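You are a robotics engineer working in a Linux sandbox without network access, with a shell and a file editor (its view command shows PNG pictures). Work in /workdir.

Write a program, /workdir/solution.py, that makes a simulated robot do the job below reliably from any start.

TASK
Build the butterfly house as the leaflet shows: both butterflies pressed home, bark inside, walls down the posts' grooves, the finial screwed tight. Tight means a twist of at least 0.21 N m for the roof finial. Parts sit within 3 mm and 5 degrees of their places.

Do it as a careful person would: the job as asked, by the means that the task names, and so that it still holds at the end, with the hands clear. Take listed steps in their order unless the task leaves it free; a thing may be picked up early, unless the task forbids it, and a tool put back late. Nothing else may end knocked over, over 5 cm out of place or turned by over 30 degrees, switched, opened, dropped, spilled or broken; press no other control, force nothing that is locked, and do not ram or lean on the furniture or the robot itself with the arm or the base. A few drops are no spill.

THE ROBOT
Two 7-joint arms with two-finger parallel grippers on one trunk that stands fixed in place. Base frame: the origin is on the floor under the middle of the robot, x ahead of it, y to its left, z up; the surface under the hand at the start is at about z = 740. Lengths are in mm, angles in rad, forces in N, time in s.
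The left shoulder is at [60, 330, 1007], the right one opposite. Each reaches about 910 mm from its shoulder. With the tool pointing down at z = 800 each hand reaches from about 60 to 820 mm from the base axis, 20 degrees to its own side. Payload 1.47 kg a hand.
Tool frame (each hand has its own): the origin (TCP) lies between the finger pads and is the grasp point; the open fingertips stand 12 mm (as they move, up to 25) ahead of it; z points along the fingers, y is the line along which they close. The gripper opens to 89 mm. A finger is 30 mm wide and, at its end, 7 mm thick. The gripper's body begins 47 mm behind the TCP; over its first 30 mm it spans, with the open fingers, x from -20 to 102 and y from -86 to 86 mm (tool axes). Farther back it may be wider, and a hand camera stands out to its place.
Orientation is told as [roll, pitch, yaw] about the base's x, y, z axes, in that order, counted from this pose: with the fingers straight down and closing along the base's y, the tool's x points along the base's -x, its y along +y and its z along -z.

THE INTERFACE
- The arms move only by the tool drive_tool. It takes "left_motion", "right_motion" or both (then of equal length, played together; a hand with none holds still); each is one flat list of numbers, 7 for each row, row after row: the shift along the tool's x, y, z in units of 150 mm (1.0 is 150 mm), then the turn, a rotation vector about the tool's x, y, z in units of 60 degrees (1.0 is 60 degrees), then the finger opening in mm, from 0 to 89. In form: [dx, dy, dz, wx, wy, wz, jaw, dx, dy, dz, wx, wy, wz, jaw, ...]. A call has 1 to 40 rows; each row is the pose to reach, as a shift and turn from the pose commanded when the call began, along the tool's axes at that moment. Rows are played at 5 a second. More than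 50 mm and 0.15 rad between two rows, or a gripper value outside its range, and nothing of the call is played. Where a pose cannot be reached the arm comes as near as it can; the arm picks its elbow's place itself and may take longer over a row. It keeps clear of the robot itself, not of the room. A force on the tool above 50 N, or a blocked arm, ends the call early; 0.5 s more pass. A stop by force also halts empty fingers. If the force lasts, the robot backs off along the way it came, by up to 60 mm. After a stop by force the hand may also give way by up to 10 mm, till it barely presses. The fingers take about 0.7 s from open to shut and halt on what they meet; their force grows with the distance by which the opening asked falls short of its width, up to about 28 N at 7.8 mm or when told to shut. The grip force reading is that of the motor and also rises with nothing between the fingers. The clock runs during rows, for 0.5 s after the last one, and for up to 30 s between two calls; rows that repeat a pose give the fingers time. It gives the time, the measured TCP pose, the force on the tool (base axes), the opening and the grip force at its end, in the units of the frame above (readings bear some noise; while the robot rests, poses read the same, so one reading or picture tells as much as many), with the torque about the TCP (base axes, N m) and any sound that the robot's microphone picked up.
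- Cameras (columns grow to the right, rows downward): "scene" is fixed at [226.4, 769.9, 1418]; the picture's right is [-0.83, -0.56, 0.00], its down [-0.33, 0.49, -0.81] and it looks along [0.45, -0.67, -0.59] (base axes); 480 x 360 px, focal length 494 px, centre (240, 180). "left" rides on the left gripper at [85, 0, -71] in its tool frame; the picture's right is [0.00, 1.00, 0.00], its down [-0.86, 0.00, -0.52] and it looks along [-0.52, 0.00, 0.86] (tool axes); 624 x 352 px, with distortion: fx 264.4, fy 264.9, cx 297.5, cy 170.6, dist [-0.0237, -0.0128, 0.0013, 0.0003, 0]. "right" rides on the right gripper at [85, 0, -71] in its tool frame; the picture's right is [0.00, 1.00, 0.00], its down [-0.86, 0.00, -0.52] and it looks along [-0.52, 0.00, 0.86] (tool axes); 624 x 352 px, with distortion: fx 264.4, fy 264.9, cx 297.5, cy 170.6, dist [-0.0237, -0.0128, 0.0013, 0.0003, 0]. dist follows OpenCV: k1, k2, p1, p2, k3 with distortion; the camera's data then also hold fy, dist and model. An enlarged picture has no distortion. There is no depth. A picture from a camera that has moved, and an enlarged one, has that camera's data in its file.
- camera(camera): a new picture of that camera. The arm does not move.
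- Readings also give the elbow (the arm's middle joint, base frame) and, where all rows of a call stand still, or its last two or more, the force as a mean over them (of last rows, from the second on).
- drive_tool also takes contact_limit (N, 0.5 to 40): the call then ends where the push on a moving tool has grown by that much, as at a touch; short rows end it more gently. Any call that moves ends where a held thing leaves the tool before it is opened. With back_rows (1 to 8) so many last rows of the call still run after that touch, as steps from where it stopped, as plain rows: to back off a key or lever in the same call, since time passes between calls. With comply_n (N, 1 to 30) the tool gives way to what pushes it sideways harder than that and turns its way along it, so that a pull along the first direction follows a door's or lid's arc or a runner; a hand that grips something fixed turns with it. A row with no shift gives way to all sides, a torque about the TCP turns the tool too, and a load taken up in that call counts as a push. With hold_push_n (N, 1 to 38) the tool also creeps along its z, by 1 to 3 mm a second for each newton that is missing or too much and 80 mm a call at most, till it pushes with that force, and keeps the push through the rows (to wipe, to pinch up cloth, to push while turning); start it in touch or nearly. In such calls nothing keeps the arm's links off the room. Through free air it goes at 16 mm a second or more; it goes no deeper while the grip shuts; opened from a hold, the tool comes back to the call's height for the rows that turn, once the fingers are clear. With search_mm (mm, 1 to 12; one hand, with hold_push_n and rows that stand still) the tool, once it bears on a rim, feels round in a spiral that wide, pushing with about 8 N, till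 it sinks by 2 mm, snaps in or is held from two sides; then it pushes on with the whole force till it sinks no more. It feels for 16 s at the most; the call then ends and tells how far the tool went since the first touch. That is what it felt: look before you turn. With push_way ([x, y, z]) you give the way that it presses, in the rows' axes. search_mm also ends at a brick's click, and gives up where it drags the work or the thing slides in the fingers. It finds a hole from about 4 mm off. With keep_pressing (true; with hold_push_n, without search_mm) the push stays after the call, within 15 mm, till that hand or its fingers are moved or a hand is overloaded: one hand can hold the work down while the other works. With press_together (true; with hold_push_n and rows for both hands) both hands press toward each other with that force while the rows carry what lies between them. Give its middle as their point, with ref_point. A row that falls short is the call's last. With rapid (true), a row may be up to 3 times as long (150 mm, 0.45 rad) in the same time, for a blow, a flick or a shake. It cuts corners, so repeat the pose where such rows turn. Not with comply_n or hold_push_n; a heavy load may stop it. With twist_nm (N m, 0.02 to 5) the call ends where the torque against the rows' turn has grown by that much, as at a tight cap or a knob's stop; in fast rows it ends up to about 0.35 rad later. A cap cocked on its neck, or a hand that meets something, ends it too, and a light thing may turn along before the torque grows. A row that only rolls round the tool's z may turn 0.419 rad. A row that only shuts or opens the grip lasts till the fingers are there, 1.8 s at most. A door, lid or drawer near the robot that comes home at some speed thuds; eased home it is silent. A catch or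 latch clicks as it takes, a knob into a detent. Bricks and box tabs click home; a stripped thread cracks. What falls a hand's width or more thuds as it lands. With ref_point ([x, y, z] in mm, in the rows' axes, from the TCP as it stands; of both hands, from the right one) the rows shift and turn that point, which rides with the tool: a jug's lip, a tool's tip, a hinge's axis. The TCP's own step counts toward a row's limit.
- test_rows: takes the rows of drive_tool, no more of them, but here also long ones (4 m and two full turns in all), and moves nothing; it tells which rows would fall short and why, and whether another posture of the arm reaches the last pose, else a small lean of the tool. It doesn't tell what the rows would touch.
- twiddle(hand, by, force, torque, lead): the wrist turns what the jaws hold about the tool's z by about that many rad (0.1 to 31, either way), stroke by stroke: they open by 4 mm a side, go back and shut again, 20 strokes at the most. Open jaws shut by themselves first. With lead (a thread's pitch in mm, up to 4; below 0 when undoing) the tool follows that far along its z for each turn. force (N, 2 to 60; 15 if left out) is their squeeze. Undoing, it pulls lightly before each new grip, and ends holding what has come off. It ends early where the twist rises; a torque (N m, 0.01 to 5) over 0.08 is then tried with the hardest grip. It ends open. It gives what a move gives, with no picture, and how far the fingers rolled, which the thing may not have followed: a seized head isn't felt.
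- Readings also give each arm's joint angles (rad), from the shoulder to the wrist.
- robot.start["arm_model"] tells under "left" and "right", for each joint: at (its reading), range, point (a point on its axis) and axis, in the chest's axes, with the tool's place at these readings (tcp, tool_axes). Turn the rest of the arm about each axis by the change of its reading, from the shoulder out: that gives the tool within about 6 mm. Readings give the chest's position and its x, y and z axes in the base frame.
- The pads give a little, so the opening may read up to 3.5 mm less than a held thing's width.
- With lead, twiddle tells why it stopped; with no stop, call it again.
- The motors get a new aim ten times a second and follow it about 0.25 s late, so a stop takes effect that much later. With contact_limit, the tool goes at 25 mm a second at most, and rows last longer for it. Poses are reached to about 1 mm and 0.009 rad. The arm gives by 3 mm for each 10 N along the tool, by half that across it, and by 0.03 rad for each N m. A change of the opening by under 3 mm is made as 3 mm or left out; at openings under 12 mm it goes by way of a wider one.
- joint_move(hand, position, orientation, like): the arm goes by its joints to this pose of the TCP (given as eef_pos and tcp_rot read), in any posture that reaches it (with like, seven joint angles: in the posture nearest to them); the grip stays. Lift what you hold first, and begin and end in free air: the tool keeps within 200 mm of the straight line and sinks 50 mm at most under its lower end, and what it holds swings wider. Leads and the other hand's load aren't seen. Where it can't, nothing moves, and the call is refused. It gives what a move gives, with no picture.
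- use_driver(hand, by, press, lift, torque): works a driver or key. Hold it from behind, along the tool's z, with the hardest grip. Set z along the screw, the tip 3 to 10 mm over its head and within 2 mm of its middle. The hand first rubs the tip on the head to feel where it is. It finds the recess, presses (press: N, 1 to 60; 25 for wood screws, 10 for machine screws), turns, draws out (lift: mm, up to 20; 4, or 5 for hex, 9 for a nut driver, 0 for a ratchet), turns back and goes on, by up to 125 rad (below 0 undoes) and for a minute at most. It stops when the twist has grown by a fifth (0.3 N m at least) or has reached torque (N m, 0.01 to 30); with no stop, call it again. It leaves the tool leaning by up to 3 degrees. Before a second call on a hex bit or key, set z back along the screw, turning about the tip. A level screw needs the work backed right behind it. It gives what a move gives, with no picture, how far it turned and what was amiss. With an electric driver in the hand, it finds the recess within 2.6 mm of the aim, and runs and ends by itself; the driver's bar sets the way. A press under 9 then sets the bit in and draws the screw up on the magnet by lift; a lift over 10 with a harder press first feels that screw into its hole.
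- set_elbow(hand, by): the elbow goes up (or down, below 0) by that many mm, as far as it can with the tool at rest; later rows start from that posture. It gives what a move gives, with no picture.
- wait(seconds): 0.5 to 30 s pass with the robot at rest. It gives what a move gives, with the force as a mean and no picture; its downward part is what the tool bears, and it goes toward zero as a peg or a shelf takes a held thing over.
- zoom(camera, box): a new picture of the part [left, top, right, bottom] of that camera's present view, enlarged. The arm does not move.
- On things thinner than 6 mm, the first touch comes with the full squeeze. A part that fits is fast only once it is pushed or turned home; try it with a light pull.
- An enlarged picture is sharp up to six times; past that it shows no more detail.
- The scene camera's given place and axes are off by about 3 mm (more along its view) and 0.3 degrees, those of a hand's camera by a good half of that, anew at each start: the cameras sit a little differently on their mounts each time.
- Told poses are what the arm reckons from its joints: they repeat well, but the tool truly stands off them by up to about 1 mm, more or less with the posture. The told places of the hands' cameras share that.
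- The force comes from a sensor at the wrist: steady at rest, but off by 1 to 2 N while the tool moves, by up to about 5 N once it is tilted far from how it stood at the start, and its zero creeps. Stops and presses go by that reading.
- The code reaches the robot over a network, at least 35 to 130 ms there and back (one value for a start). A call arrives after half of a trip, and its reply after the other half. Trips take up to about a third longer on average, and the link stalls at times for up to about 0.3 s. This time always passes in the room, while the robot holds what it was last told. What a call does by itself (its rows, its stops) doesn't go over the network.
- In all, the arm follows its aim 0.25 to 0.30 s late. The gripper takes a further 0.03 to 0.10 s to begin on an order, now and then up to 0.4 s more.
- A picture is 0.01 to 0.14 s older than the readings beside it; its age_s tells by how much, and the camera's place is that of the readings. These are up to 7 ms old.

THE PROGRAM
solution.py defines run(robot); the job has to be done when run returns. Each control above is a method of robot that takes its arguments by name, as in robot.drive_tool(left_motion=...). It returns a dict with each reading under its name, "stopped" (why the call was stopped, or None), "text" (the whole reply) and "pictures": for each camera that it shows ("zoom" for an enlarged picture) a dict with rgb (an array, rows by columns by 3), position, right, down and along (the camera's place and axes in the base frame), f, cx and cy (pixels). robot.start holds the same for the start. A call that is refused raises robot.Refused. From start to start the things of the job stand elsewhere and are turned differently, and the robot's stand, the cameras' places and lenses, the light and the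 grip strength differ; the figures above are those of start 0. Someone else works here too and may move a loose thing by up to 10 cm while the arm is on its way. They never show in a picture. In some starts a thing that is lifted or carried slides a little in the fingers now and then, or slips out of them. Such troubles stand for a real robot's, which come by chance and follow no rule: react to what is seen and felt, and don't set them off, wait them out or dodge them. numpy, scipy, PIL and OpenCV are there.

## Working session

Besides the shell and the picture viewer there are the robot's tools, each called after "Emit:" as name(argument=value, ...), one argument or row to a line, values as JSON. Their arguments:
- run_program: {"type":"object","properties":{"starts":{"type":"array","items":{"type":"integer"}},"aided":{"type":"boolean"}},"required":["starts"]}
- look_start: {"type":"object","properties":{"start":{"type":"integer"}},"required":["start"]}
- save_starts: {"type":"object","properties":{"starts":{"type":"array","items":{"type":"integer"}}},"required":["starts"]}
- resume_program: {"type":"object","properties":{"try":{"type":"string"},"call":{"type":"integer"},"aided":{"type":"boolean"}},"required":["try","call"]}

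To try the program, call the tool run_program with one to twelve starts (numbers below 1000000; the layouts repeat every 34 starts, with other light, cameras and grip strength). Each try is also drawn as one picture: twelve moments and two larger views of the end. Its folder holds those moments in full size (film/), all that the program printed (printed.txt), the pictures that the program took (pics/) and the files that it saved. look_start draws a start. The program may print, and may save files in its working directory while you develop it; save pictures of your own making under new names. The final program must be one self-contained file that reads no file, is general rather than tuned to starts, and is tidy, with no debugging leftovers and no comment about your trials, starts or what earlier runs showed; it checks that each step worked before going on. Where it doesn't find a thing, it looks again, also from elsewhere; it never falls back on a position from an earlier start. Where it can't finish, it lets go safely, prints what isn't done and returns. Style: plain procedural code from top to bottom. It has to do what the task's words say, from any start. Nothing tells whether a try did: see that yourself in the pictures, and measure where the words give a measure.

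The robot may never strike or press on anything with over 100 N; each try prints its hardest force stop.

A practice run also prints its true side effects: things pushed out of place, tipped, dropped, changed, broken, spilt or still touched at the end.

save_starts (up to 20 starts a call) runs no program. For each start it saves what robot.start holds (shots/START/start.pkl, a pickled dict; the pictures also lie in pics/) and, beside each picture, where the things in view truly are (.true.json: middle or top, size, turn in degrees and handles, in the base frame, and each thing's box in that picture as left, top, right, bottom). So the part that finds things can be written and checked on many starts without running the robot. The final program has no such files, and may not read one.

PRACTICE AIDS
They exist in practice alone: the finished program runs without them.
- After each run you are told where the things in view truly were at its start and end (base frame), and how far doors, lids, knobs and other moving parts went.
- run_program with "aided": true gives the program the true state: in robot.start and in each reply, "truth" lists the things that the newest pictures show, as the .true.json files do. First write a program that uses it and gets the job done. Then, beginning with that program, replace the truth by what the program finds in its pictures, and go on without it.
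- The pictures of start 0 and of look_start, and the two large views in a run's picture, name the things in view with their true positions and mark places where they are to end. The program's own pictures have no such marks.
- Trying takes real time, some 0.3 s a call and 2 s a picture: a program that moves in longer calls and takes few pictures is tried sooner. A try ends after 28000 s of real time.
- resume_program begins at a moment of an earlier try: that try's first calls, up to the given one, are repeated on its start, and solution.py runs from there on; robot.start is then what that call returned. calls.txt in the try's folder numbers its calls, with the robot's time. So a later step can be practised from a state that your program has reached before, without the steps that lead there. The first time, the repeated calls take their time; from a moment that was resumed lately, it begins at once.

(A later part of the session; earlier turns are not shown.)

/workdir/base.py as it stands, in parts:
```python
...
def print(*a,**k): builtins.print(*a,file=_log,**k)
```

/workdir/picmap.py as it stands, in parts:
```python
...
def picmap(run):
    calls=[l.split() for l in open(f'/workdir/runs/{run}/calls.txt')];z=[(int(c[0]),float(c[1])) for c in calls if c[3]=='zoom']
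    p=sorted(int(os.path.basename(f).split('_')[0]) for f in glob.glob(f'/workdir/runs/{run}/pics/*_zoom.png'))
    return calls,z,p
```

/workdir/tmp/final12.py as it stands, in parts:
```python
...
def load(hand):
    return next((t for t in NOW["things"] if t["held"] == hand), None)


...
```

View /workdir/tmp/a.png

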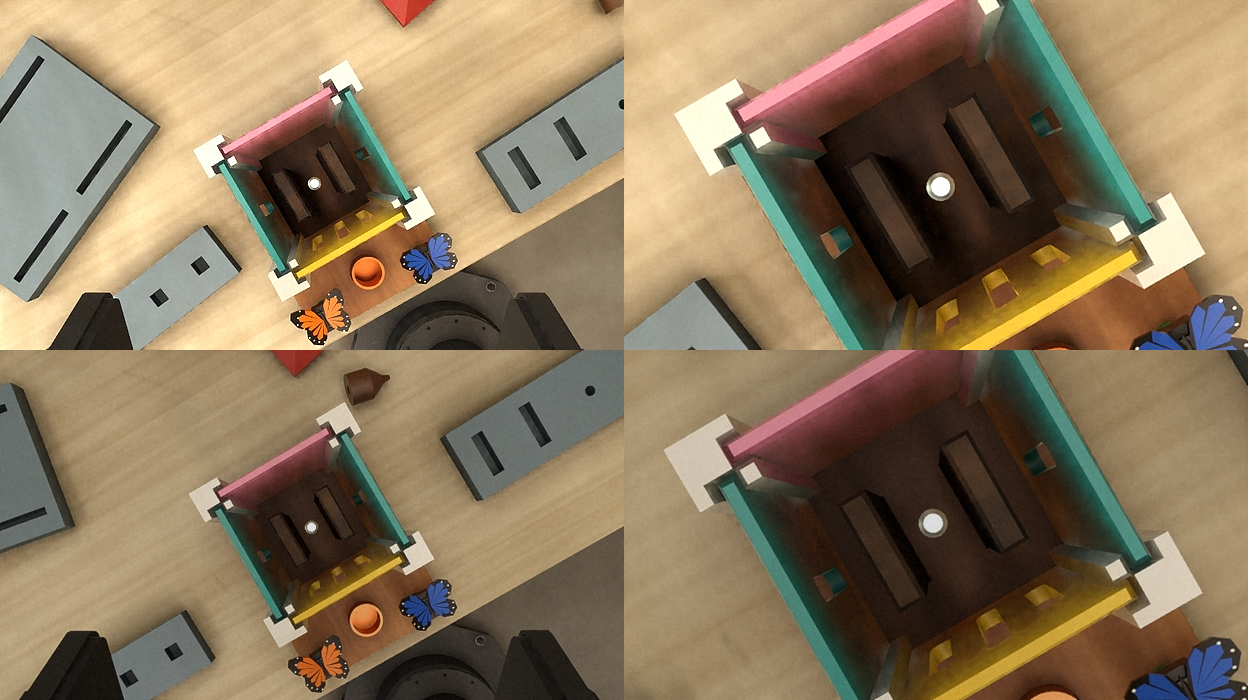

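Emit:
run_program(
  starts=[56,57,58,59,60,61,62,63,64,65,66,67],
  aided=false,
)

```text
start 56: the program ran to its end; ended at 1406 s after 1007 calls; force stops 0; side effects: none; picture: runs/034_start56/film.png
truly, at the start (base frame, mm): butterfly house floor middle [711.0, -39.0, 862.0], turned -162.0 degrees; grooved corner post middle [604.0, 350.0, 829.0], turned 99.0 degrees; grooved corner post middle [611.0, 301.0, 829.0], turned 99.0 degrees; grooved corner post middle [619.0, 251.0, 829.0], turned -171.0 degrees; grooved corner post middle [626.0, 202.0, 829.0], turned -171.0 degrees; plain back wall middle [818.0, 318.0, 821.0], turned -70.0 degrees; one-slot side wall middle [725.0, 283.0, 821.0], turned -70.0 degrees; one-slot side wall middle [855.0, 220.0, 821.0], turned -70.0 degrees; three-slot front wall middle [761.0, 186.0, 821.0], turned -70.0 degrees; bark strip middle [510.0, -165.0, 810.0], turned -90.0 degrees; bark strip middle [510.0, -215.0, 810.0], turned -90.0 degrees; butterfly house roof middle [723.0, -326.0, 774.0], turned -137.0 degrees; copper nectar cup middle [436.0, -258.0, 754.0], turned -81.0 degrees; roof finial middle [573.0, -414.0, 754.0], turned -159.0 degrees; orange stem butterfly middle [494.0, -449.0, 752.0], turned -31.0 degrees; blue stem butterfly middle [474.0, -118.0, 752.0], turned 160.0 degrees
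truly, at the end (base frame, mm): butterfly house floor middle [565.0, 10.0, 862.0], turned 89.0 degrees; grooved corner post middle [486.0, -35.0, 829.0], turned 0.0 degrees; grooved corner post middle [576.0, -36.0, 829.0], turned 90.0 degrees; grooved corner post middle [577.0, 54.0, 829.0], turned 180.0 degrees; grooved corner post middle [487.0, 56.0, 829.0], turned -90.0 degrees; plain back wall middle [487.0, 11.0, 835.0], turned -90.0 degrees; one-slot side wall middle [531.0, -35.0, 835.0], turned 180.0 degrees; one-slot side wall middle [532.0, 55.0, 835.0], turned 179.0 degrees; three-slot front wall middle [577.0, 9.0, 835.0], turned -91.0 degrees; bark strip middle [532.0, -9.0, 810.0], turned -91.0 degrees; butterfly house roof middle [532.0, 10.0, 937.0], turned -91.0 degrees; copper nectar cup middle [630.0, 9.0, 762.0], turned -147.0 degrees; roof finial middle [532.0, 10.0, 992.0], turned 98.0 degrees; orange stem butterfly middle [637.0, -43.0, 779.0], turned 90.0 degrees; blue stem butterfly middle [638.0, 61.0, 779.0], turned 90.0 degrees
The butterfly house is built.

start 57: the program ran to its end; ended at 1760 s after 1193 calls; force stops 0; side effects: none; picture: runs/034_start57/film.png
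truly, at the start (base frame, mm): butterfly house floor middle [660.0, 148.0, 862.0], turned 80.0 degrees; grooved corner post middle [475.0, 396.0, 829.0], turned 80.0 degrees; grooved corner post middle [467.0, 346.0, 829.0], turned 80.0 degrees; grooved corner post middle [458.0, 297.0, 829.0], turned 170.0 degrees; grooved corner post middle [450.0, 248.0, 829.0], turned 170.0 degrees; plain back wall middle [783.0, 424.0, 821.0], turned -88.0 degrees; one-slot side wall middle [683.0, 420.0, 821.0], turned -88.0 degrees; one-slot side wall middle [787.0, 320.0, 821.0], turned -88.0 degrees; three-slot front wall middle [687.0, 316.0, 821.0], turned -88.0 degrees; bark strip middle [510.0, -13.0, 810.0], turned -93.0 degrees; bark strip middle [507.0, -63.0, 810.0], turned -93.0 degrees; butterfly house roof middle [715.0, -92.0, 774.0], turned 3.0 degrees; copper nectar cup middle [687.0, -322.0, 754.0], turned -76.0 degrees; roof finial middle [591.0, -69.0, 754.0], turned -26.0 degrees; orange stem butterfly middle [610.0, -260.0, 752.0], turned -85.0 degrees; blue stem butterfly middle [783.0, -219.0, 752.0], turned -56.0 degrees
truly, at the end (base frame, mm): butterfly house floor middle [567.0, 121.0, 862.0], turned 89.0 degrees; grooved corner post middle [579.0, 75.0, 829.0], turned 89.0 degrees; grooved corner post middle [488.0, 76.0, 829.0], turned 0.0 degrees; grooved corner post middle [490.0, 167.0, 829.0], turned -91.0 degrees; grooved corner post middle [580.0, 165.0, 829.0], turned 179.0 degrees; plain back wall middle [489.0, 121.0, 835.0], turned -91.0 degrees; one-slot side wall middle [534.0, 76.0, 835.0], turned -1.0 degrees; one-slot side wall middle [535.0, 166.0, 835.0], turned 179.0 degrees; three-slot front wall middle [580.0, 121.0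, 835.0], turned -91.0 degrees; bark strip middle [534.0, 140.0, 810.0], turned 89.0 degrees; bark strip middle [534.0, 102.0, 810.0], turned -91.0 degrees; butterfly house roof middle [535.0, 121.0, 937.0], turned -1.0 degrees; copper nectar cup middle [632.0, 120.0, 762.0], turned -106.0 degrees; roof finial middle [534.0, 121.0, 992.0], turned 26.0 degrees; orange stem butterfly middle [640.0, 68.0, 779.0], turned 89.0 degrees; blue stem butterfly middle [641.0, 172.0, 779.0], turned 89.0 degrees
the finial is not tight; trying again
The butterfly house is built.

start 58: the program ran to its end; ended at 1689 s after 1329 calls; force stops 0; side effects: none; picture: runs/034_start58/film.png
truly, at the start (base frame, mm): butterfly house floor middle [633.0, 74.0, 862.0], turned -90.0 degrees; grooved corner post middle [598.0, 414.0, 829.0], turned 76.0 degrees; grooved corner post middle [586.0, 365.0, 829.0], turned 76.0 degrees; grooved corner post middle [574.0, 316.0, 829.0], turned 166.0 degrees; grooved corner post middle [562.0, 268.0, 829.0], turned 166.0 degrees; plain back wall middle [780.0, 388.0, 821.0], turned -63.0 degrees; one-slot side wall middle [692.0, 341.0, 821.0], turned -63.0 degrees; one-slot side wall middle [828.0, 295.0, 821.0], turned -63.0 degrees; three-slot front wall middle [740.0, 249.0, 821.0], turned -63.0 degrees; bark strip middle [539.0, -48.0, 810.0], turned -87.0 degrees; bark strip middle [541.0, -98.0, 810.0], turned -87.0 degrees; butterfly house roof middle [696.0, -93.0, 774.0], turned -89.0 degrees; copper nectar cup middle [642.0, -238.0, 754.0], turned -6.0 degrees; roof finial middle [775.0, -202.0, 754.0], turned 60.0 degrees; orange stem butterfly middle [491.0, -340.0, 752.0], turned -61.0 degrees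; blue stem butterfly middle [556.0, -338.0, 752.0], turned 107.0 degrees
truly, at the end (base frame, mm): butterfly house floor middle [557.0, 116.0, 862.0], turned -90.0 degrees; grooved corner post middle [635.0, 71.0, 829.0], turned 89.0 degrees; grooved corner post middle [545.0, 71.0, 829.0], turned 0.0 degrees; grooved corner post middle [545.0, 161.0, 829.0], turned -91.0 degrees; grooved corner post middle [635.0, 161.0, 829.0], turned 180.0 degrees; plain back wall middle [635.0, 116.0, 835.0], turned -90.0 degrees; one-slot side wall middle [590.0, 161.0, 835.0], turned 180.0 degrees; one-slot side wall middle [590.0, 71.0, 835.0], turned 0.0 degrees; three-slot front wall middle [545.0, 116.0, 835.0], turned -90.0 degrees; bark strip middle [590.0, 96.0, 810.0], turned -90.0 degrees; bark strip middle [590.0, 135.0, 810.0], turned -90.0 degrees; butterfly house roof middle [589.0, 116.0, 937.0], turned 180.0 degrees; copper nectar cup middle [492.0, 116.0, 762.0], turned 56.0 degrees; roof finial middle [590.0, 116.0, 992.0], turned 63.0 degrees; orange stem butterfly middle [484.0, 168.0, 779.0], turned -90.0 degrees; blue stem butterfly middle [484.0, 64.0, 779.0], turned -90.0 degrees
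the blue butterfly has to be brought to its place anew; trying again
the arm stopped on its way; trying again
the front wall slipped out of the fingers; trying again
The butterfly house is built.

start 59: the program ran to its end; ended at 1473 s after 1108 calls; force stops 0; side effects: none; picture: runs/034_start59/film.png
truly, at the start (base frame, mm): butterfly house floor middle [608.0, 91.0, 862.0], turned -90.0 degrees; grooved corner post middle [569.0, 422.0, 829.0], turned 66.0 degrees; grooved corner post middle [548.0, 377.0, 829.0], turned 66.0 degrees; grooved corner post middle [528.0, 331.0, 829.0], turned 156.0 degrees; grooved corner post middle [507.0, 285.0, 829.0], turned 156.0 degrees; plain back wall middle [812.0, 360.0, 821.0], turned -85.0 degrees; one-slot side wall middle [713.0, 351.0, 821.0], turned -85.0 degrees; one-slot side wall middle [822.0, 257.0, 821.0], turned -85.0 degrees; three-slot front wall middle [722.0, 247.0, 821.0], turned -85.0 degrees; bark strip middle [510.0, -115.0, 810.0], turned -90.0 degrees; bark strip middle [510.0, -165.0, 810.0], turned -90.0 degrees; butterfly house roof middle [645.0, -98.0, 774.0], turned -95.0 degrees; copper nectar cup middle [632.0, -246.0, 754.0], turned 175.0 degrees; roof finial middle [715.0, -355.0, 754.0], turned 136.0 degrees; orange stem butterfly middle [433.0, -114.0, 752.0], turned 2.0 degrees; blue stem butterfly middle [544.0, -365.0, 752.0], turned 56.0 degrees
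truly, at the end (base frame, mm): butterfly house floor middle [518.0, 116.0, 862.0], turned -90.0 degrees; grooved corner post middle [507.0, 71.0, 829.0], turned 0.0 degrees; grooved corner post middle [506.0, 161.0, 829.0], turned -90.0 degrees; grooved corner post middle [596.0, 162.0, 829.0], turned -180.0 degrees; grooved corner post middle [597.0, 72.0, 829.0], turned 90.0 degrees; plain back wall middle [597.0, 117.0, 835.0], turned -90.0 degrees; one-slot side wall middle [551.0, 161.0, 835.0], turned 0.0 degrees; one-slot side wall middle [551.0, 72.0, 835.0], turned 0.0 degrees; three-slot front wall middle [507.0, 117.0, 835.0], turned -90.0 degrees; bark strip middle [551.0, 135.0, 810.0], turned -90.0 degrees; bark strip middle [552.0, 97.0, 810.0], turned 90.0 degrees; butterfly house roof middle [552.0, 116.0, 937.0], turned -90.0 degrees; copper nectar cup middle [454.0, 116.0, 762.0], turned -139.0 degrees; roof finial middle [551.0, 116.0, 992.0], turned 99.0 degrees; orange stem butterfly middle [445.0, 168.0, 779.0], turned -89.0 degrees; blue stem butterfly middle [446.0, 64.0, 779.0], turned -90.0 degrees
the bark has to be brought to its place anew; trying again
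The butterfly house is built.

start 60: the program ran to its end; ended at 1511 s after 1097 calls; force stops 0; side effects: none; picture: runs/034_start60/film.png
truly, at the start (base frame, mm): butterfly house floor middle [683.0, 62.0, 862.0], turned 89.0 degrees; grooved corner post middle [558.0, 436.0, 829.0], turned 99.0 degrees; grooved corner post middle [565.0, 386.0, 829.0], turned 99.0 degrees; grooved corner post middle [573.0, 337.0, 829.0], turned -171.0 degrees; grooved corner post middle [580.0, 287.0, 829.0], turned -171.0 degrees; plain back wall middle [783.0, 321.0, 821.0], turned -103.0 degrees; one-slot side wall middle [685.0, 343.0, 821.0], turned -103.0 degrees; one-slot side wall middle [760.0, 220.0, 821.0], turned -103.0 degrees; three-slot front wall middle [662.0, 242.0, 821.0], turned -103.0 degrees; bark strip middle [510.0, -115.0, 810.0], turned -90.0 degrees; bark strip middle [510.0, -165.0, 810.0], turned -90.0 degrees; butterfly house roof middle [732.0, -218.0, 774.0], turned 95.0 degrees; copper nectar cup middle [662.0, -101.0, 754.0], turned -100.0 degrees; roof finial middle [595.0, -61.0, 754.0], turned 148.0 degrees; orange stem butterfly middle [455.0, -426.0, 752.0], turned 120.0 degrees; blue stem butterfly middle [458.0, -2.0, 752.0], turned -6.0 degrees
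truly, at the end (base frame, mm): butterfly house floor middle [565.0, 87.0, 862.0], turned 70.0 degrees; grooved corner post middle [561.0, 41.0, 829.0], turned 70.0 degrees; grooved corner post middle [476.0, 72.0, 829.0], turned -20.0 degrees; grooved corner post middle [507.0, 156.0, 829.0], turned -110.0 degrees; grooved corner post middle [592.0, 125.0, 829.0], turned 160.0 degrees; plain back wall middle [492.0, 114.0, 835.0], turned -110.0 degrees; one-slot side wall middle [519.0, 56.0, 835.0], turned -20.0 degrees; one-slot side wall middle [549.0, 141.0, 835.0], turned 160.0 degrees; three-slot front wall middle [576.0, 83.0, 835.0], turned -110.0 degrees; bark strip middle [541.0, 117.0, 810.0], turned -110.0 degrees; bark strip middle [527.0, 81.0, 810.0], turned -111.0 degrees; butterfly house roof middle [534.0, 99.0, 937.0], turned 70.0 degrees; copper nectar cup middle [626.0, 65.0, 762.0], turned -97.0 degrees; roof finial middle [534.0, 99.0, 992.0], turned -137.0 degrees; orange stem butterfly middle [616.0, 14.0, 779.0], turned 70.0 degrees; blue stem butterfly middle [651.0, 111.0, 779.0], turned 72.0 degrees
The butterfly house is built.

start 61: the program ran to its end; ended at 1415 s after 1027 calls; force stops 0; side effects: none; picture: runs/034_start61/film.png
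truly, at the start (base frame, mm): butterfly house floor middle [661.0, -46.0, 862.0], turned 69.0 degrees; grooved corner post middle [525.0, 310.0, 829.0], turned 114.0 degrees; grooved corner post middle [545.0, 264.0, 829.0], turned 114.0 degrees; grooved corner post middle [566.0, 218.0, 829.0], turned -156.0 degrees; grooved corner post middle [586.0, 172.0, 829.0], turned -156.0 degrees; plain back wall middle [850.0, 245.0, 821.0], turned -98.0 degrees; one-slot side wall middle [751.0, 259.0, 821.0], turned -98.0 degrees; one-slot side wall middle [835.0, 142.0, 821.0], turned -98.0 degrees; three-slot front wall middle [736.0, 156.0, 821.0], turned -98.0 degrees; bark strip middle [475.0, -153.0, 810.0], turned -87.0 degrees; bark strip middle [478.0, -203.0, 810.0], turned -87.0 degrees; butterfly house roof middle [661.0, -261.0, 774.0], turned -91.0 degrees; copper nectar cup middle [458.0, -403.0, 754.0], turned 80.0 degrees; roof finial middle [687.0, -407.0, 754.0], turned -104.0 degrees; orange stem butterfly middle [546.0, -431.0, 752.0], turned 57.0 degrees; blue stem butterfly middle [530.0, -341.0, 764.0], turned 160.0 degrees
truly, at the end (base frame, mm): butterfly house floor middle [564.0, 11.0, 862.0], turned 89.0 degrees; grooved corner post middle [485.0, -32.0, 829.0], turned -2.0 degrees; grooved corner post middle [575.0, -34.0, 829.0], turned 89.0 degrees; grooved corner post middle [576.0, 56.0, 830.0], turned 180.0 degrees; grooved corner post middle [486.0, 58.0, 829.0], turned -91.0 degrees; plain back wall middle [485.0, 12.0, 835.0], turned -91.0 degrees; one-slot side wall middle [531.0, -34.0, 835.0], turned 179.0 degrees; one-slot side wall middle [532.0, 57.0, 835.0], turned 179.0 degrees; three-slot front wall middle [576.0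, 11.0, 835.0], turned -91.0 degrees; bark strip middle [531.0, 31.0, 810.0], turned -91.0 degrees; bark strip middle [531.0, -7.0, 810.0], turned -91.0 degrees; butterfly house roof middle [530.0, 12.0, 937.0], turned -92.0 degrees; copper nectar cup middle [629.0, 10.0, 762.0], turned -174.0 degrees; roof finial middle [531.0, 12.0, 992.0], turned -68.0 degrees; orange stem butterfly middle [636.0, -42.0, 779.0], turned 89.0 degrees; blue stem butterfly middle [638.0, 62.0, 779.0], turned 89.0 degrees
The butterfly house is built.

start 62: the program ran to its end; ended at 1555 s after 1137 calls; force stops 0; side effects: none; picture: runs/034_start62/film.png
truly, at the start (base frame, mm): butterfly house floor middle [657.0, 0.0, 862.0], turned -90.0 degrees; grooved corner post middle [474.0, 333.0, 829.0], turned 82.0 degrees; grooved corner post middle [467.0, 283.0, 829.0], turned 82.0 degrees; grooved corner post middle [460.0, 234.0, 829.0], turned 172.0 degrees; grooved corner post middle [454.0, 184.0, 829.0], turned 172.0 degrees; plain back wall middle [706.0, 291.0, 821.0], turned -76.0 degrees; one-slot side wall middle [609.0, 267.0, 821.0], turned -76.0 degrees; one-slot side wall middle [732.0, 191.0, 821.0], turned -76.0 degrees; three-slot front wall middle [635.0, 166.0, 821.0], turned -76.0 degrees; bark strip middle [459.0, -185.0, 810.0], turned -91.0 degrees; bark strip middle [458.0, -235.0, 810.0], turned -91.0 degrees; butterfly house roof middle [664.0, -187.0, 774.0], turned 174.0 degrees; copper nectar cup middle [845.0, -28.0, 754.0], turned -14.0 degrees; roof finial middle [795.0, -205.0, 754.0], turned -31.0 degrees; orange stem butterfly middle [499.0, -83.0, 752.0], turned 28.0 degrees; blue stem butterfly middle [491.0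, 19.0, 752.0], turned -32.0 degrees
truly, at the end (base frame, mm): butterfly house floor middle [530.0, 34.0, 862.0], turned -100.0 degrees; grooved corner post middle [599.0, -23.0, 829.0], turned 80.0 degrees; grooved corner post middle [511.0, -8.0, 829.0], turned -8.0 degrees; grooved corner post middle [614.0, 65.0, 829.0], turned 171.0 degrees; grooved corner post middle [525.0, 80.0, 829.0], turned -100.0 degrees; plain back wall middle [607.0, 21.0, 835.0], turned -99.0 degrees; one-slot side wall middle [569.0, 72.0, 835.0], turned -10.0 degrees; one-slot side wall middle [555.0, -15.0, 835.0], turned 170.0 degrees; three-slot front wall middle [517.0, 35.0, 835.0], turned -99.0 degrees; bark strip middle [566.0, 47.0, 810.0], turned -99.0 degrees; bark strip middle [559.0, 10.0, 810.0], turned 80.0 degrees; butterfly house roof middle [563.0, 29.0, 937.0], turned 80.0 degrees; copper nectar cup middle [465.0, 45.0, 762.0], turned -5.0 degrees; roof finial middle [562.0, 28.0, 992.0], turned 71.0 degrees; orange stem butterfly middle [466.0, 97.0, 779.0], turned -99.0 degrees; blue stem butterfly middle [449.0, -5.0, 779.0], turned -99.0 degrees
The butterfly house is built.

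start 63: the program ran to its end; ended at 1989 s after 1640 calls; force stops 0; side effects: none; picture: runs/034_start63/film.png
truly, at the start (base frame, mm): butterfly house floor middle [599.0, 17.0, 862.0], turned -80.0 degrees; grooved corner post middle [490.0, 347.0, 829.0], turned 81.0 degrees; grooved corner post middle [482.0, 297.0, 829.0], turned 81.0 degrees; grooved corner post middle [474.0, 248.0, 829.0], turned 171.0 degrees; grooved corner post middle [467.0, 199.0, 829.0], turned 171.0 degrees; plain back wall middle [692.0, 346.0, 821.0], turned -70.0 degrees; one-slot side wall middle [599.0, 311.0, 821.0], turned -70.0 degrees; one-slot side wall middle [729.0, 249.0, 821.0], turned -70.0 degrees; three-slot front wall middle [635.0, 214.0, 821.0], turned -70.0 degrees; bark strip middle [513.0, -162.0, 810.0], turned -98.0 degrees; bark strip middle [506.0, -212.0, 810.0], turned -98.0 degrees; butterfly house roof middle [686.0, -186.0, 774.0], turned -88.0 degrees; copper nectar cup middle [826.0, -221.0, 754.0], turned -177.0 degrees; roof finial middle [597.0, -406.0, 754.0], turned 33.0 degrees; orange stem butterfly middle [682.0, -309.0, 752.0], turned -22.0 degrees; blue stem butterfly middle [538.0, -482.0, 752.0], turned -92.0 degrees
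truly, at the end (base frame, mm): butterfly house floor middle [613.0, 52.0, 862.0], turned 90.0 degrees; grooved corner post middle [625.0, 97.0, 829.0], turned 179.0 degrees; grooved corner post middle [535.0, 7.0, 829.0], turned 0.0 degrees; grooved corner post middle [572.0, -130.0, 750.0], turned -161.0 degrees; grooved corner post middle [534.0, 97.0, 829.0], turned -90.0 degrees; plain back wall middle [692.0, 346.0, 821.0], turned -70.0 degrees; one-slot side wall middle [599.0, 311.0, 821.0], turned -70.0 degrees; one-slot side wall middle [729.0, 249.0, 821.0], turned -70.0 degrees; three-slot front wall middle [635.0, 214.0, 821.0], turned -70.0 degrees; bark strip middle [630.0, 71.0, 779.0], turned -91.0 degrees; bark strip middle [579.0, 31.0, 811.0], turned -90.0 degrees; butterfly house roof middle [685.0, -205.0, 774.0], turned -93.0 degrees; copper nectar cup middle [677.0, 52.0, 762.0], turned -106.0 degrees; roof finial middle [597.0, -406.0, 754.0], turned 33.0 degrees; orange stem butterfly middle [686.0, 0.0, 779.0], turned 91.0 degrees; blue stem butterfly middle [685.0, 104.0, 779.0], turned 91.0 degrees
the floor slipped out of the fingers; trying again
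the arm stopped on its way; trying again
the post slipped out of the fingers; trying again
the floor is not where it was; trying again
the arm stopped on its way; trying again
the bark is not where it was; trying again
no part can be brought to its seat; trying again
the bark is not where it was; trying again
no part can be brought to its seat; trying again
no part can be brought to its seat; trying again
Not done: bark, bark, post, post, side wall, side wall, back wall, front wall, roof, finial, bark upright

start 64: the program ran to its end; ended at 1590 s after 1166 calls; force stops 0; side effects: none; picture: runs/034_start64/film.png
truly, at the start (base frame, mm): butterfly house floor middle [692.0, 6.0, 862.0], turned -85.0 degrees; grooved corner post middle [475.0, 341.0, 829.0], turned 94.0 degrees; grooved corner post middle [478.0, 291.0, 829.0], turned 94.0 degrees; grooved corner post middle [482.0, 242.0, 829.0], turned -176.0 degrees; grooved corner post middle [486.0, 192.0, 829.0], turned -176.0 degrees; plain back wall middle [750.0, 306.0, 821.0], turned -62.0 degrees; one-slot side wall middle [662.0, 259.0, 821.0], turned -62.0 degrees; one-slot side wall middle [799.0, 214.0, 821.0], turned -62.0 degrees; three-slot front wall middle [711.0, 167.0, 821.0], turned -62.0 degrees; bark strip middle [544.0, -148.0, 810.0], turned -97.0 degrees; bark strip middle [538.0, -198.0, 810.0], turned -97.0 degrees; butterfly house roof middle [737.0, -224.0, 774.0], turned 155.0 degrees; copper nectar cup middle [729.0, -444.0, 754.0], turned -63.0 degrees; roof finial middle [809.0, -438.0, 754.0], turned 173.0 degrees; orange stem butterfly middle [522.0, 75.0, 752.0], turned -108.0 degrees; blue stem butterfly middle [567.0, -455.0, 752.0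], turned -122.0 degrees
truly, at the end (base frame, mm): butterfly house floor middle [518.0, 24.0, 862.0], turned -90.0 degrees; grooved corner post middle [596.0, -21.0, 829.0], turned 89.0 degrees; grooved corner post middle [506.0, -20.0, 829.0], turned 0.0 degrees; grooved corner post middle [597.0, 69.0, 829.0], turned 180.0 degrees; grooved corner post middle [507.0, 69.0, 829.0], turned -91.0 degrees; plain back wall middle [597.0, 24.0, 835.0], turned -90.0 degrees; one-slot side wall middle [552.0, 69.0, 835.0], turned 179.0 degrees; one-slot side wall middle [552.0, -20.0, 835.0], turned -1.0 degrees; three-slot front wall middle [507.0, 25.0, 835.0], turned -90.0 degrees; bark strip middle [552.0, 5.0, 810.0], turned -91.0 degrees; bark strip middle [552.0, 43.0, 810.0], turned -91.0 degrees; butterfly house roof middle [552.0, 24.0, 937.0], turned -90.0 degrees; copper nectar cup middle [454.0, 26.0, 762.0], turned 44.0 degrees; roof finial middle [551.0, 24.0, 992.0], turned -27.0 degrees; orange stem butterfly middle [446.0, 77.0, 779.0], turned -91.0 degrees; blue stem butterfly middle [445.0, -27.0, 779.0], turned -91.0 degrees
The butterfly house is built.

start 65: the program ran to its end; ended at 1657 s after 1265 calls; force stops 0; side effects: none; picture: runs/034_start65/film.png
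truly, at the start (base frame, mm): butterfly house floor middle [646.0, 15.0, 862.0], turned -101.0 degrees; grooved corner post middle [569.0, 318.0, 829.0], turned 73.0 degrees; grooved corner post middle [555.0, 270.0, 829.0], turned 73.0 degrees; grooved corner post middle [540.0, 222.0, 829.0], turned 163.0 degrees; grooved corner post middle [526.0, 174.0, 829.0], turned 163.0 degrees; plain back wall middle [793.0, 296.0, 821.0], turned -115.0 degrees; one-slot side wall middle [702.0, 339.0, 821.0], turned -115.0 degrees; one-slot side wall middle [749.0, 202.0, 821.0], turned -115.0 degrees; three-slot front wall middle [658.0, 245.0, 821.0], turned -115.0 degrees; bark strip middle [512.0, -166.0, 810.0], turned -89.0 degrees; bark strip middle [512.0, -216.0, 810.0], turned -89.0 degrees; butterfly house roof middle [665.0, -197.0, 774.0], turned 28.0 degrees; copper nectar cup middle [700.0, -430.0, 754.0], turned 33.0 degrees; roof finial middle [833.0, -409.0, 754.0], turned -149.0 degrees; orange stem butterfly middle [479.0, -75.0, 752.0], turned 157.0 degrees; blue stem butterfly middle [454.0, -345.0, 752.0], turned -128.0 degrees
truly, at the end (base frame, mm): butterfly house floor middle [540.0, 49.0, 862.0], turned -100.0 degrees; grooved corner post middle [610.0, -9.0, 829.0], turned 80.0 degrees; grooved corner post middle [521.0, 7.0, 829.0], turned -9.0 degrees; grooved corner post middle [536.0, 95.0, 829.0], turned -100.0 degrees; grooved corner post middle [624.0, 80.0, 829.0], turned 170.0 degrees; plain back wall middle [617.0, 35.0, 835.0], turned -99.0 degrees; one-slot side wall middle [581.0, 88.0, 835.0], turned -9.0 degrees; one-slot side wall middle [565.0, -1.0, 835.0], turned 170.0 degrees; three-slot front wall middle [528.0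, 52.0, 835.0], turned -100.0 degrees; bark strip middle [576.0, 62.0, 810.0], turned -100.0 degrees; bark strip middle [569.0, 24.0, 810.0], turned 80.0 degrees; butterfly house roof middle [573.0, 44.0, 937.0], turned -10.0 degrees; copper nectar cup middle [476.0, 60.0, 762.0], turned 91.0 degrees; roof finial middle [573.0, 43.0, 992.0], turned 108.0 degrees; orange stem butterfly middle [477.0, 112.0, 779.0], turned -99.0 degrees; blue stem butterfly middle [459.0, 10.0, 779.0], turned -99.0 degrees
The butterfly house is built.

start 66: the program ran to its end; ended at 1750 s after 1294 calls; force stops 0; side effects: none; picture: runs/034_start66/film.png
truly, at the start (base frame, mm): butterfly house floor middle [685.0, 63.0, 862.0], turned -89.0 degrees; grooved corner post middle [513.0, 276.0, 829.0], turned 67.0 degrees; grooved corner post middle [494.0, 230.0, 829.0], turned 67.0 degrees; grooved corner post middle [475.0, 184.0, 829.0], turned 157.0 degrees; grooved corner post middle [456.0, 137.0, 829.0], turned 157.0 degrees; plain back wall middle [750.0, 323.0, 821.0], turned -111.0 degrees; one-slot side wall middle [656.0, 358.0, 821.0], turned -111.0 degrees; one-slot side wall middle [713.0, 226.0, 821.0], turned -111.0 degrees; three-slot front wall middle [620.0, 261.0, 821.0], turned -111.0 degrees; bark strip middle [511.0, -57.0, 810.0], turned -91.0 degrees; bark strip middle [510.0, -107.0, 810.0], turned -91.0 degrees; butterfly house roof middle [704.0, -116.0, 774.0], turned -4.0 degrees; copper nectar cup middle [478.0, -330.0, 754.0], turned -51.0 degrees; roof finial middle [585.0, -234.0, 754.0], turned 136.0 degrees; orange stem butterfly middle [788.0, -316.0, 752.0], turned -69.0 degrees; blue stem butterfly middle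 [678.0, -273.0, 752.0], turned -30.0 degrees
truly, at the end (base frame, mm): butterfly house floor middle [613.0, 68.0, 862.0], turned 89.0 degrees; grooved corner post middle [625.0, 23.0, 829.0], turned 89.0 degrees; grooved corner post middle [535.0, 24.0, 829.0], turned 0.0 degrees; grooved corner post middle [536.0, 114.0, 829.0], turned -91.0 degrees; grooved corner post middle [626.0, 113.0, 829.0], turned 179.0 degrees; plain back wall middle [535.0, 70.0, 835.0], turned -90.0 degrees; one-slot side wall middle [579.0, 23.0, 835.0], turned 180.0 degrees; one-slot side wall middle [581.0, 113.0, 835.0], turned 179.0 degrees; three-slot front wall middle [625.0, 69.0, 835.0], turned -91.0 degrees; bark strip middle [580.0, 88.0, 810.0], turned -91.0 degrees; bark strip middle [579.0, 49.0, 810.0], turned -90.0 degrees; butterfly house roof middle [581.0, 68.0, 937.0], turned -1.0 degrees; copper nectar cup middle [679.0, 67.0, 762.0], turned -79.0 degrees; roof finial middle [580.0, 68.0, 992.0], turned -67.0 degrees; orange stem butterfly middle [685.0, 15.0, 779.0], turned 89.0 degrees; blue stem butterfly middle [687.0, 119.0, 779.0], turned 89.0 degrees
the cup slipped out of the fingers; trying again
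the post would not go in; trying again
The butterfly house is built.

start 67: the program ran to its end; ended at 1171 s after 1227 calls; force stops 0; side effects: none; picture: runs/034_start67/film.png
truly, at the start (base frame, mm): butterfly house floor middle [692.0, 130.0, 862.0], turned -117.0 degrees; grooved corner post middle [473.0, 395.0, 829.0], turned 104.0 degrees; grooved corner post middle [485.0, 347.0, 829.0], turned 104.0 degrees; grooved corner post middle [497.0, 298.0, 829.0], turned -166.0 degrees; grooved corner post middle [509.0, 250.0, 829.0], turned -166.0 degrees; plain back wall middle [740.0, 443.0, 821.0], turned -70.0 degrees; one-slot side wall middle [646.0, 410.0, 821.0], turned -70.0 degrees; one-slot side wall middle [775.0, 345.0, 821.0], turned -70.0 degrees; three-slot front wall middle [681.0, 312.0, 821.0], turned -70.0 degrees; bark strip middle [525.0, -110.0, 810.0], turned -93.0 degrees; bark strip middle [522.0, -160.0, 810.0], turned -93.0 degrees; butterfly house roof middle [680.0, -81.0, 774.0], turned -178.0 degrees; copper nectar cup middle [683.0, -193.0, 754.0], turned -172.0 degrees; roof finial middle [805.0, -224.0, 754.0], turned 77.0 degrees; orange stem butterfly middle [465.0, 119.0, 752.0], turned -33.0 degrees; blue stem butterfly middle [731.0, -292.0, 752.0], turned -32.0 degrees
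truly, at the end (base frame, mm): butterfly house floor middle [746.0, 132.0, 862.0], turned -117.0 degrees; grooved corner post middle [795.0, 56.0, 829.0], turned 63.0 degrees; grooved corner post middle [756.0, 177.0, 829.0], turned -117.0 degrees; grooved corner post middle [496.0, 298.0, 829.0], turned -166.0 degrees; grooved corner post middle [715.0, 98.0, 829.0], turned -28.0 degrees; plain back wall middle [740.0, 443.0, 821.0], turned -70.0 degrees; one-slot side wall middle [646.0, 410.0, 821.0], turned -70.0 degrees; one-slot side wall middle [775.0, 345.0, 821.0], turned -70.0 degrees; three-slot front wall middle [681.0, 312.0, 821.0], turned -70.0 degrees; bark strip middle [767.0, 100.0, 810.0], turned 63.0 degrees; bark strip middle [785.0, 134.0, 810.0], turned -118.0 degrees; butterfly house roof middle [680.0, -81.0, 774.0], turned -178.0 degrees; copper nectar cup middle [689.0, 163.0, 762.0], turned 115.0 degrees; roof finial middle [805.0, -224.0, 754.0], turned 77.0 degrees; orange stem butterfly middle [706.0, 212.0, 779.0], turned -116.0 degrees; blue stem butterfly middle [658.0, 120.0, 779.0], turned -118.0 degrees
the floor is not where it was; trying again
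the fingers did not get hold of the orange butterfly; trying again
the arm stopped on its way; trying again
the orange butterfly slipped out of the fingers; trying again
no part can be brought to its seat; trying again
no part can be brought to its seat; trying again
no part can be brought to its seat; trying again
no part can be brought to its seat; trying again
no part can be brought to its seat; trying again
no part can be brought to its seat; trying again
no part can be brought to its seat; trying again
no part can be brought to its seat; trying again
no part can be brought to its seat; trying again
no part can be brought to its seat; trying again
no part can be brought to its seat; trying again
no part can be brought to its seat; trying again
Not done: post, side wall, side wall, back wall, front wall, roof, finial
```

```bash
cd /workdir
ls runs/034_start63/film runs/034_start67/film
```

```text
runs/034_start63/film:
00_0s.png
01_76s.png
02_135s.png
03_208s.png
04_322s.png
05_496s.png
06_680s.png
07_934s.png
08_1150s.png
09_1418s.png
10_1664s.png
11_1989s.png

runs/034_start67/film:
00_0s.png
01_37s.png
02_106s.png
03_131s.png
04_206s.png
05_286s.png
06_398s.png
07_550s.png
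08_761s.png
09_892s.png
10_1043s.png
11_1171s.png
```

View /workdir/runs/034_start67/film.png

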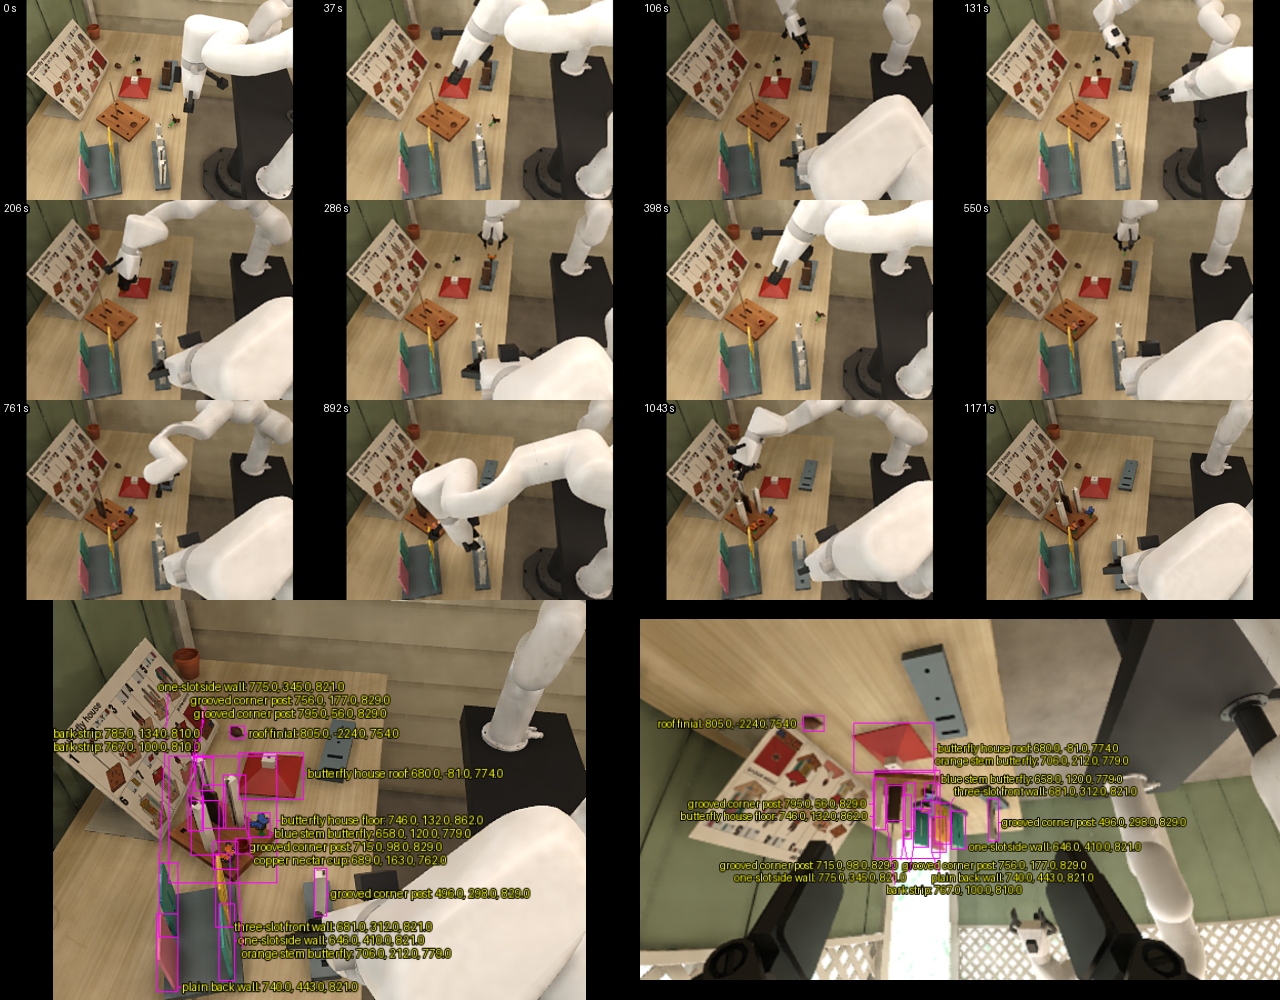

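View /workdir/runs/034_start63/film.png

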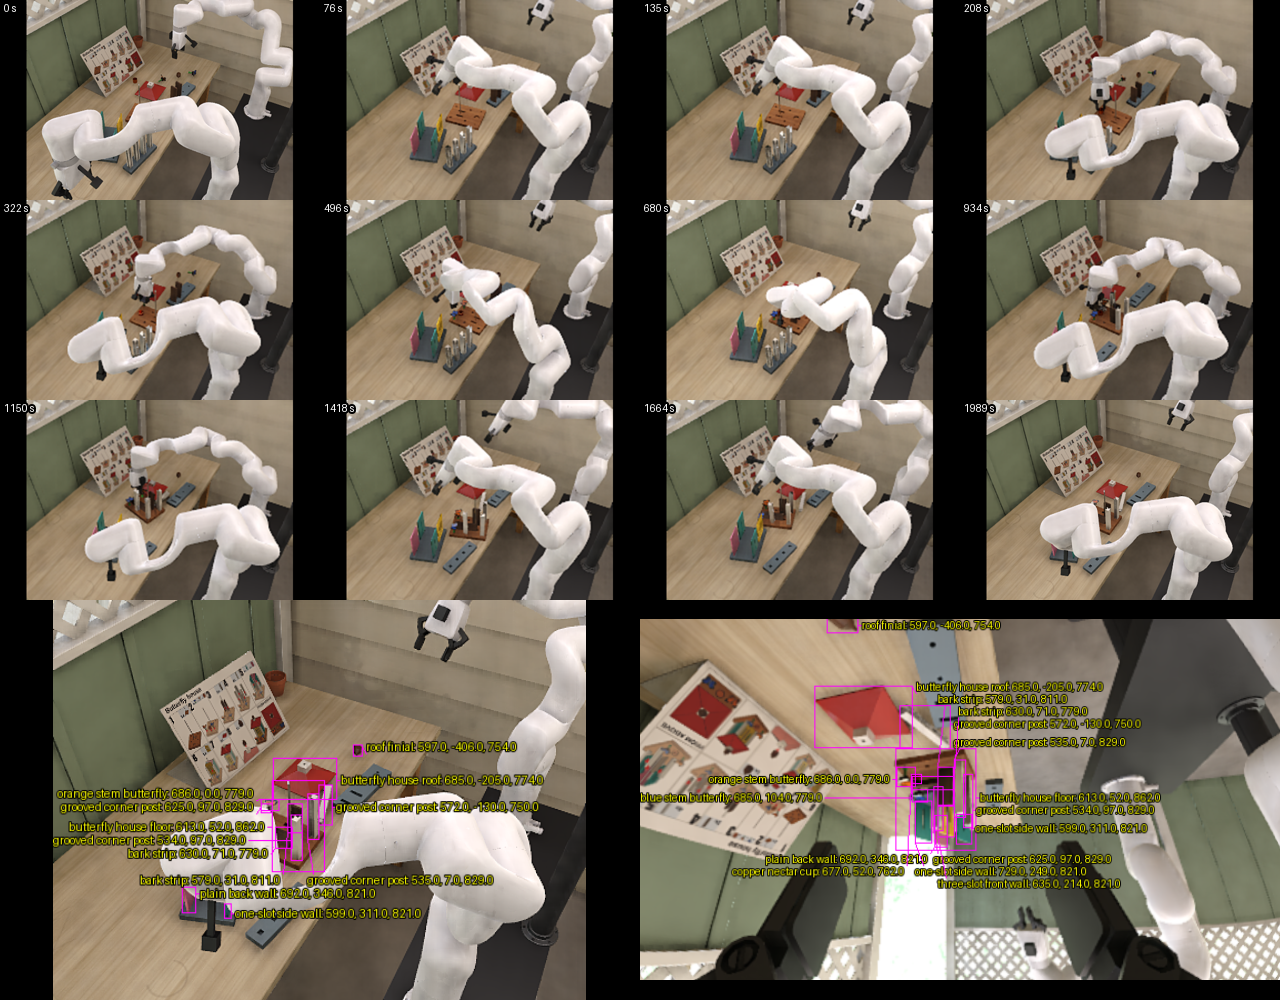

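```bash
cd /workdir && cat picmap.py | head -30; awk '{print $1,$2,$4}' runs/034_start63/calls.txt | awk '$3!="zoom" && $3!="wait"' | awk '$2>880' | awk '{printf "%s:%s%s ", $1,int($2),substr($3,1,1)} END{print ""}' | fold -w 220
```

```text
import glob,os
def picmap(run):
    calls=[l.split() for l in open(f'/workdir/runs/{run}/calls.txt')];z=[(int(c[0]),float(c[1])) for c in calls if c[3]=='zoom']
    p=sorted(int(os.path.basename(f).split('_')[0]) for f in glob.glob(f'/workdir/runs/{run}/pics/*_zoom.png'))
    return calls,z,p
743:880d 746:884d 747:886d 752:889j 755:893d 761:896d 763:898d 765:900d 767:903d 768:904d 770:906d 771:908d 776:912d 777:913j 778:915j 779:916d 780:919j 783:926d 789:930d 791:934d 792:935d 793:938d 794:940d 795:942d 798:
945j 802:948d 803:950j 821:963j 826:971d 827:974d 828:976d 829:978d 830:980j 831:982j 837:993j 838:995j 839:999d 840:1001d 841:1003d 842:1006d 843:1008d 846:1012d 849:1016d 850:1017d 851:1026d 852:1027j 853:1028j 859:103
2d 865:1034d 867:1036d 869:1040d 870:1041d 872:1043d 873:1045d 878:1054d 879:1055d 880:1056d 881:1057d 882:1058j 883:1061j 884:1063j 925:1080j 926:1081d 927:1082j 932:1085d 934:1089d 935:1090d 936:1091d 937:1093d 940:109
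6d 943:1101d 948:1105j 951:1108d 957:1111d 959:1114d 960:1115d 962:1117d 963:1119d 969:1124d 970:1126j 971:1127d 972:1129j 975:1137d 981:1139d 983:1143d 984:1145d 985:1150d 986:1151d 987:1153d 988:1154d 989:1156d 990:115
8j 991:1160j 1019:1206j 1020:1207d 1021:1209j 1024:1211d 1026:1215d 1027:1217d 1028:1219d 1031:1223d 1032:1224d 1033:1228d 1034:1233d 1037:1237d 1039:1240d 1041:1242d 1042:1243d 1045:1276j 1046:1277d 1047:1278j 1048:1279
j 1051:1285d 1054:1291d 1060:1294d 1061:1295d 1062:1298j 1063:1300j 1104:1323j 1105:1325d 1106:1328j 1109:1333d 1115:1336d 1117:1340d 1118:1341d 1119:1346d 1120:1348d 1121:1349d 1122:1351d 1123:1353j 1124:1354j 1125:1356
j 1160:1370j 1161:1372j 1169:1384j 1170:1385d 1171:1387j 1172:1388j 1173:1395d 1179:1397d 1181:1401d 1182:1402d 1183:1407d 1184:1409d 1185:1410d 1186:1412d 1187:1414j 1188:1415j 1189:1418j 1220:1426j 1221:1428j 1229:1442
j 1230:1444d 1231:1445j 1234:1451d 1235:1454d 1241:1456d 1243:1460d 1244:1462d 1245:1466d 1246:1468d 1247:1469d 1250:1473d 1251:1474j 1252:1475j 1253:1477j 1254:1479j 1291:1496j 1292:1497j 1304:1520j 1305:1522j 1340:1559
j 1341:1561d 1342:1562j 1345:1565d 1347:1569d 1348:1570d 1349:1571d 1350:1574d 1351:1576d 1358:1582d 1361:1586d 1363:1589d 1365:1591d 1366:1593d 1369:1625d 1370:1627j 1371:1629j 1374:1636d 1380:1639d 1381:1641d 1382:1642
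j 1383:1643j 1384:1645j 1385:1647j 1386:1649j 1420:1663j 1421:1665j 1433:1683j 1434:1685j 1435:1687j 1436:1689j 1444:1699j 1445:1701j 1476:1729j 1477:1730d 1478:1733j 1481:1735d 1483:1740d 1484:1741d 1485:1743d 1486:1745
d 1487:1747d 1488:1749d 1494:1755d 1497:1758d 1499:1761d 1501:1763d 1502:1765d 1505:1794d 1506:1796j 1507:1799j 1568:1828j 1569:1831j 1583:1841j 1584:1843j 1585:1845j 1586:1847j 1594:1882j 1595:1883j 1596:1885d 1597:1887
j 1600:1889d 1602:1893d 1603:1894d 1604:1896d 1605:1899d 1606:1901d 1607:1902d 1608:1907d 1611:1910d 1613:1913d 1615:1915d 1616:1917d 1619:1950j 1623:1955j 1624:1956d 1625:1958j 1626:1961j 1627:1963j 1631:1965d 1633:1972
d 1634:1973d 1635:1978d 1636:1981d 1637:1982j 1638:1984j 1639:1986j 1640:1988j 
```

```bash
cd /workdir && cat > strip.py <<'EOF'
import sys,cv2,numpy as np,json
from picmap import picmap
def strip(run,wanted,cols=4,w=400):
    calls,z,p=picmap(run);ims=[]
    for n in wanted:
        k=min(range(len(z)),key=lambda i:abs(z[i][0]-n));f=f'/workdir/runs/{run}/pics/{p[k-len(z)+len(p)] if len(p)!=len(z) else p[k]:03d}_zoom'
        im=cv2.resize(cv2.imread(f+'.png'),(w,w*350//624),interpolation=cv2.INTER_AREA);j=json.load(open(f+'.json'))
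        cv2.putText(im,f"{z[k][0]} {z[k][1]:.0f}s {np.round(j['position']).astype(int).tolist()}",(3,14),0,.45,(0,0,255),1);ims.append(im)
    ims+=[ims[0]*0]*(-len(ims)%cols);cv2.imwrite('/workdir/tmp/a.png',np.vstack([np.hstack(ims[i:i+cols]) for i in range(0,len(ims),cols)]));print(len(z),len(p))
if __name__=='__main__': strip(sys.argv[1],[int(a) for a in sys.argv[2:]])
EOF
python strip.py 034_start63 773 786 797 800 805 806 823 833 845 848 855 858 861 877 886 887 929 939 953 965 977 980 993 994
```

```text
811 811
```

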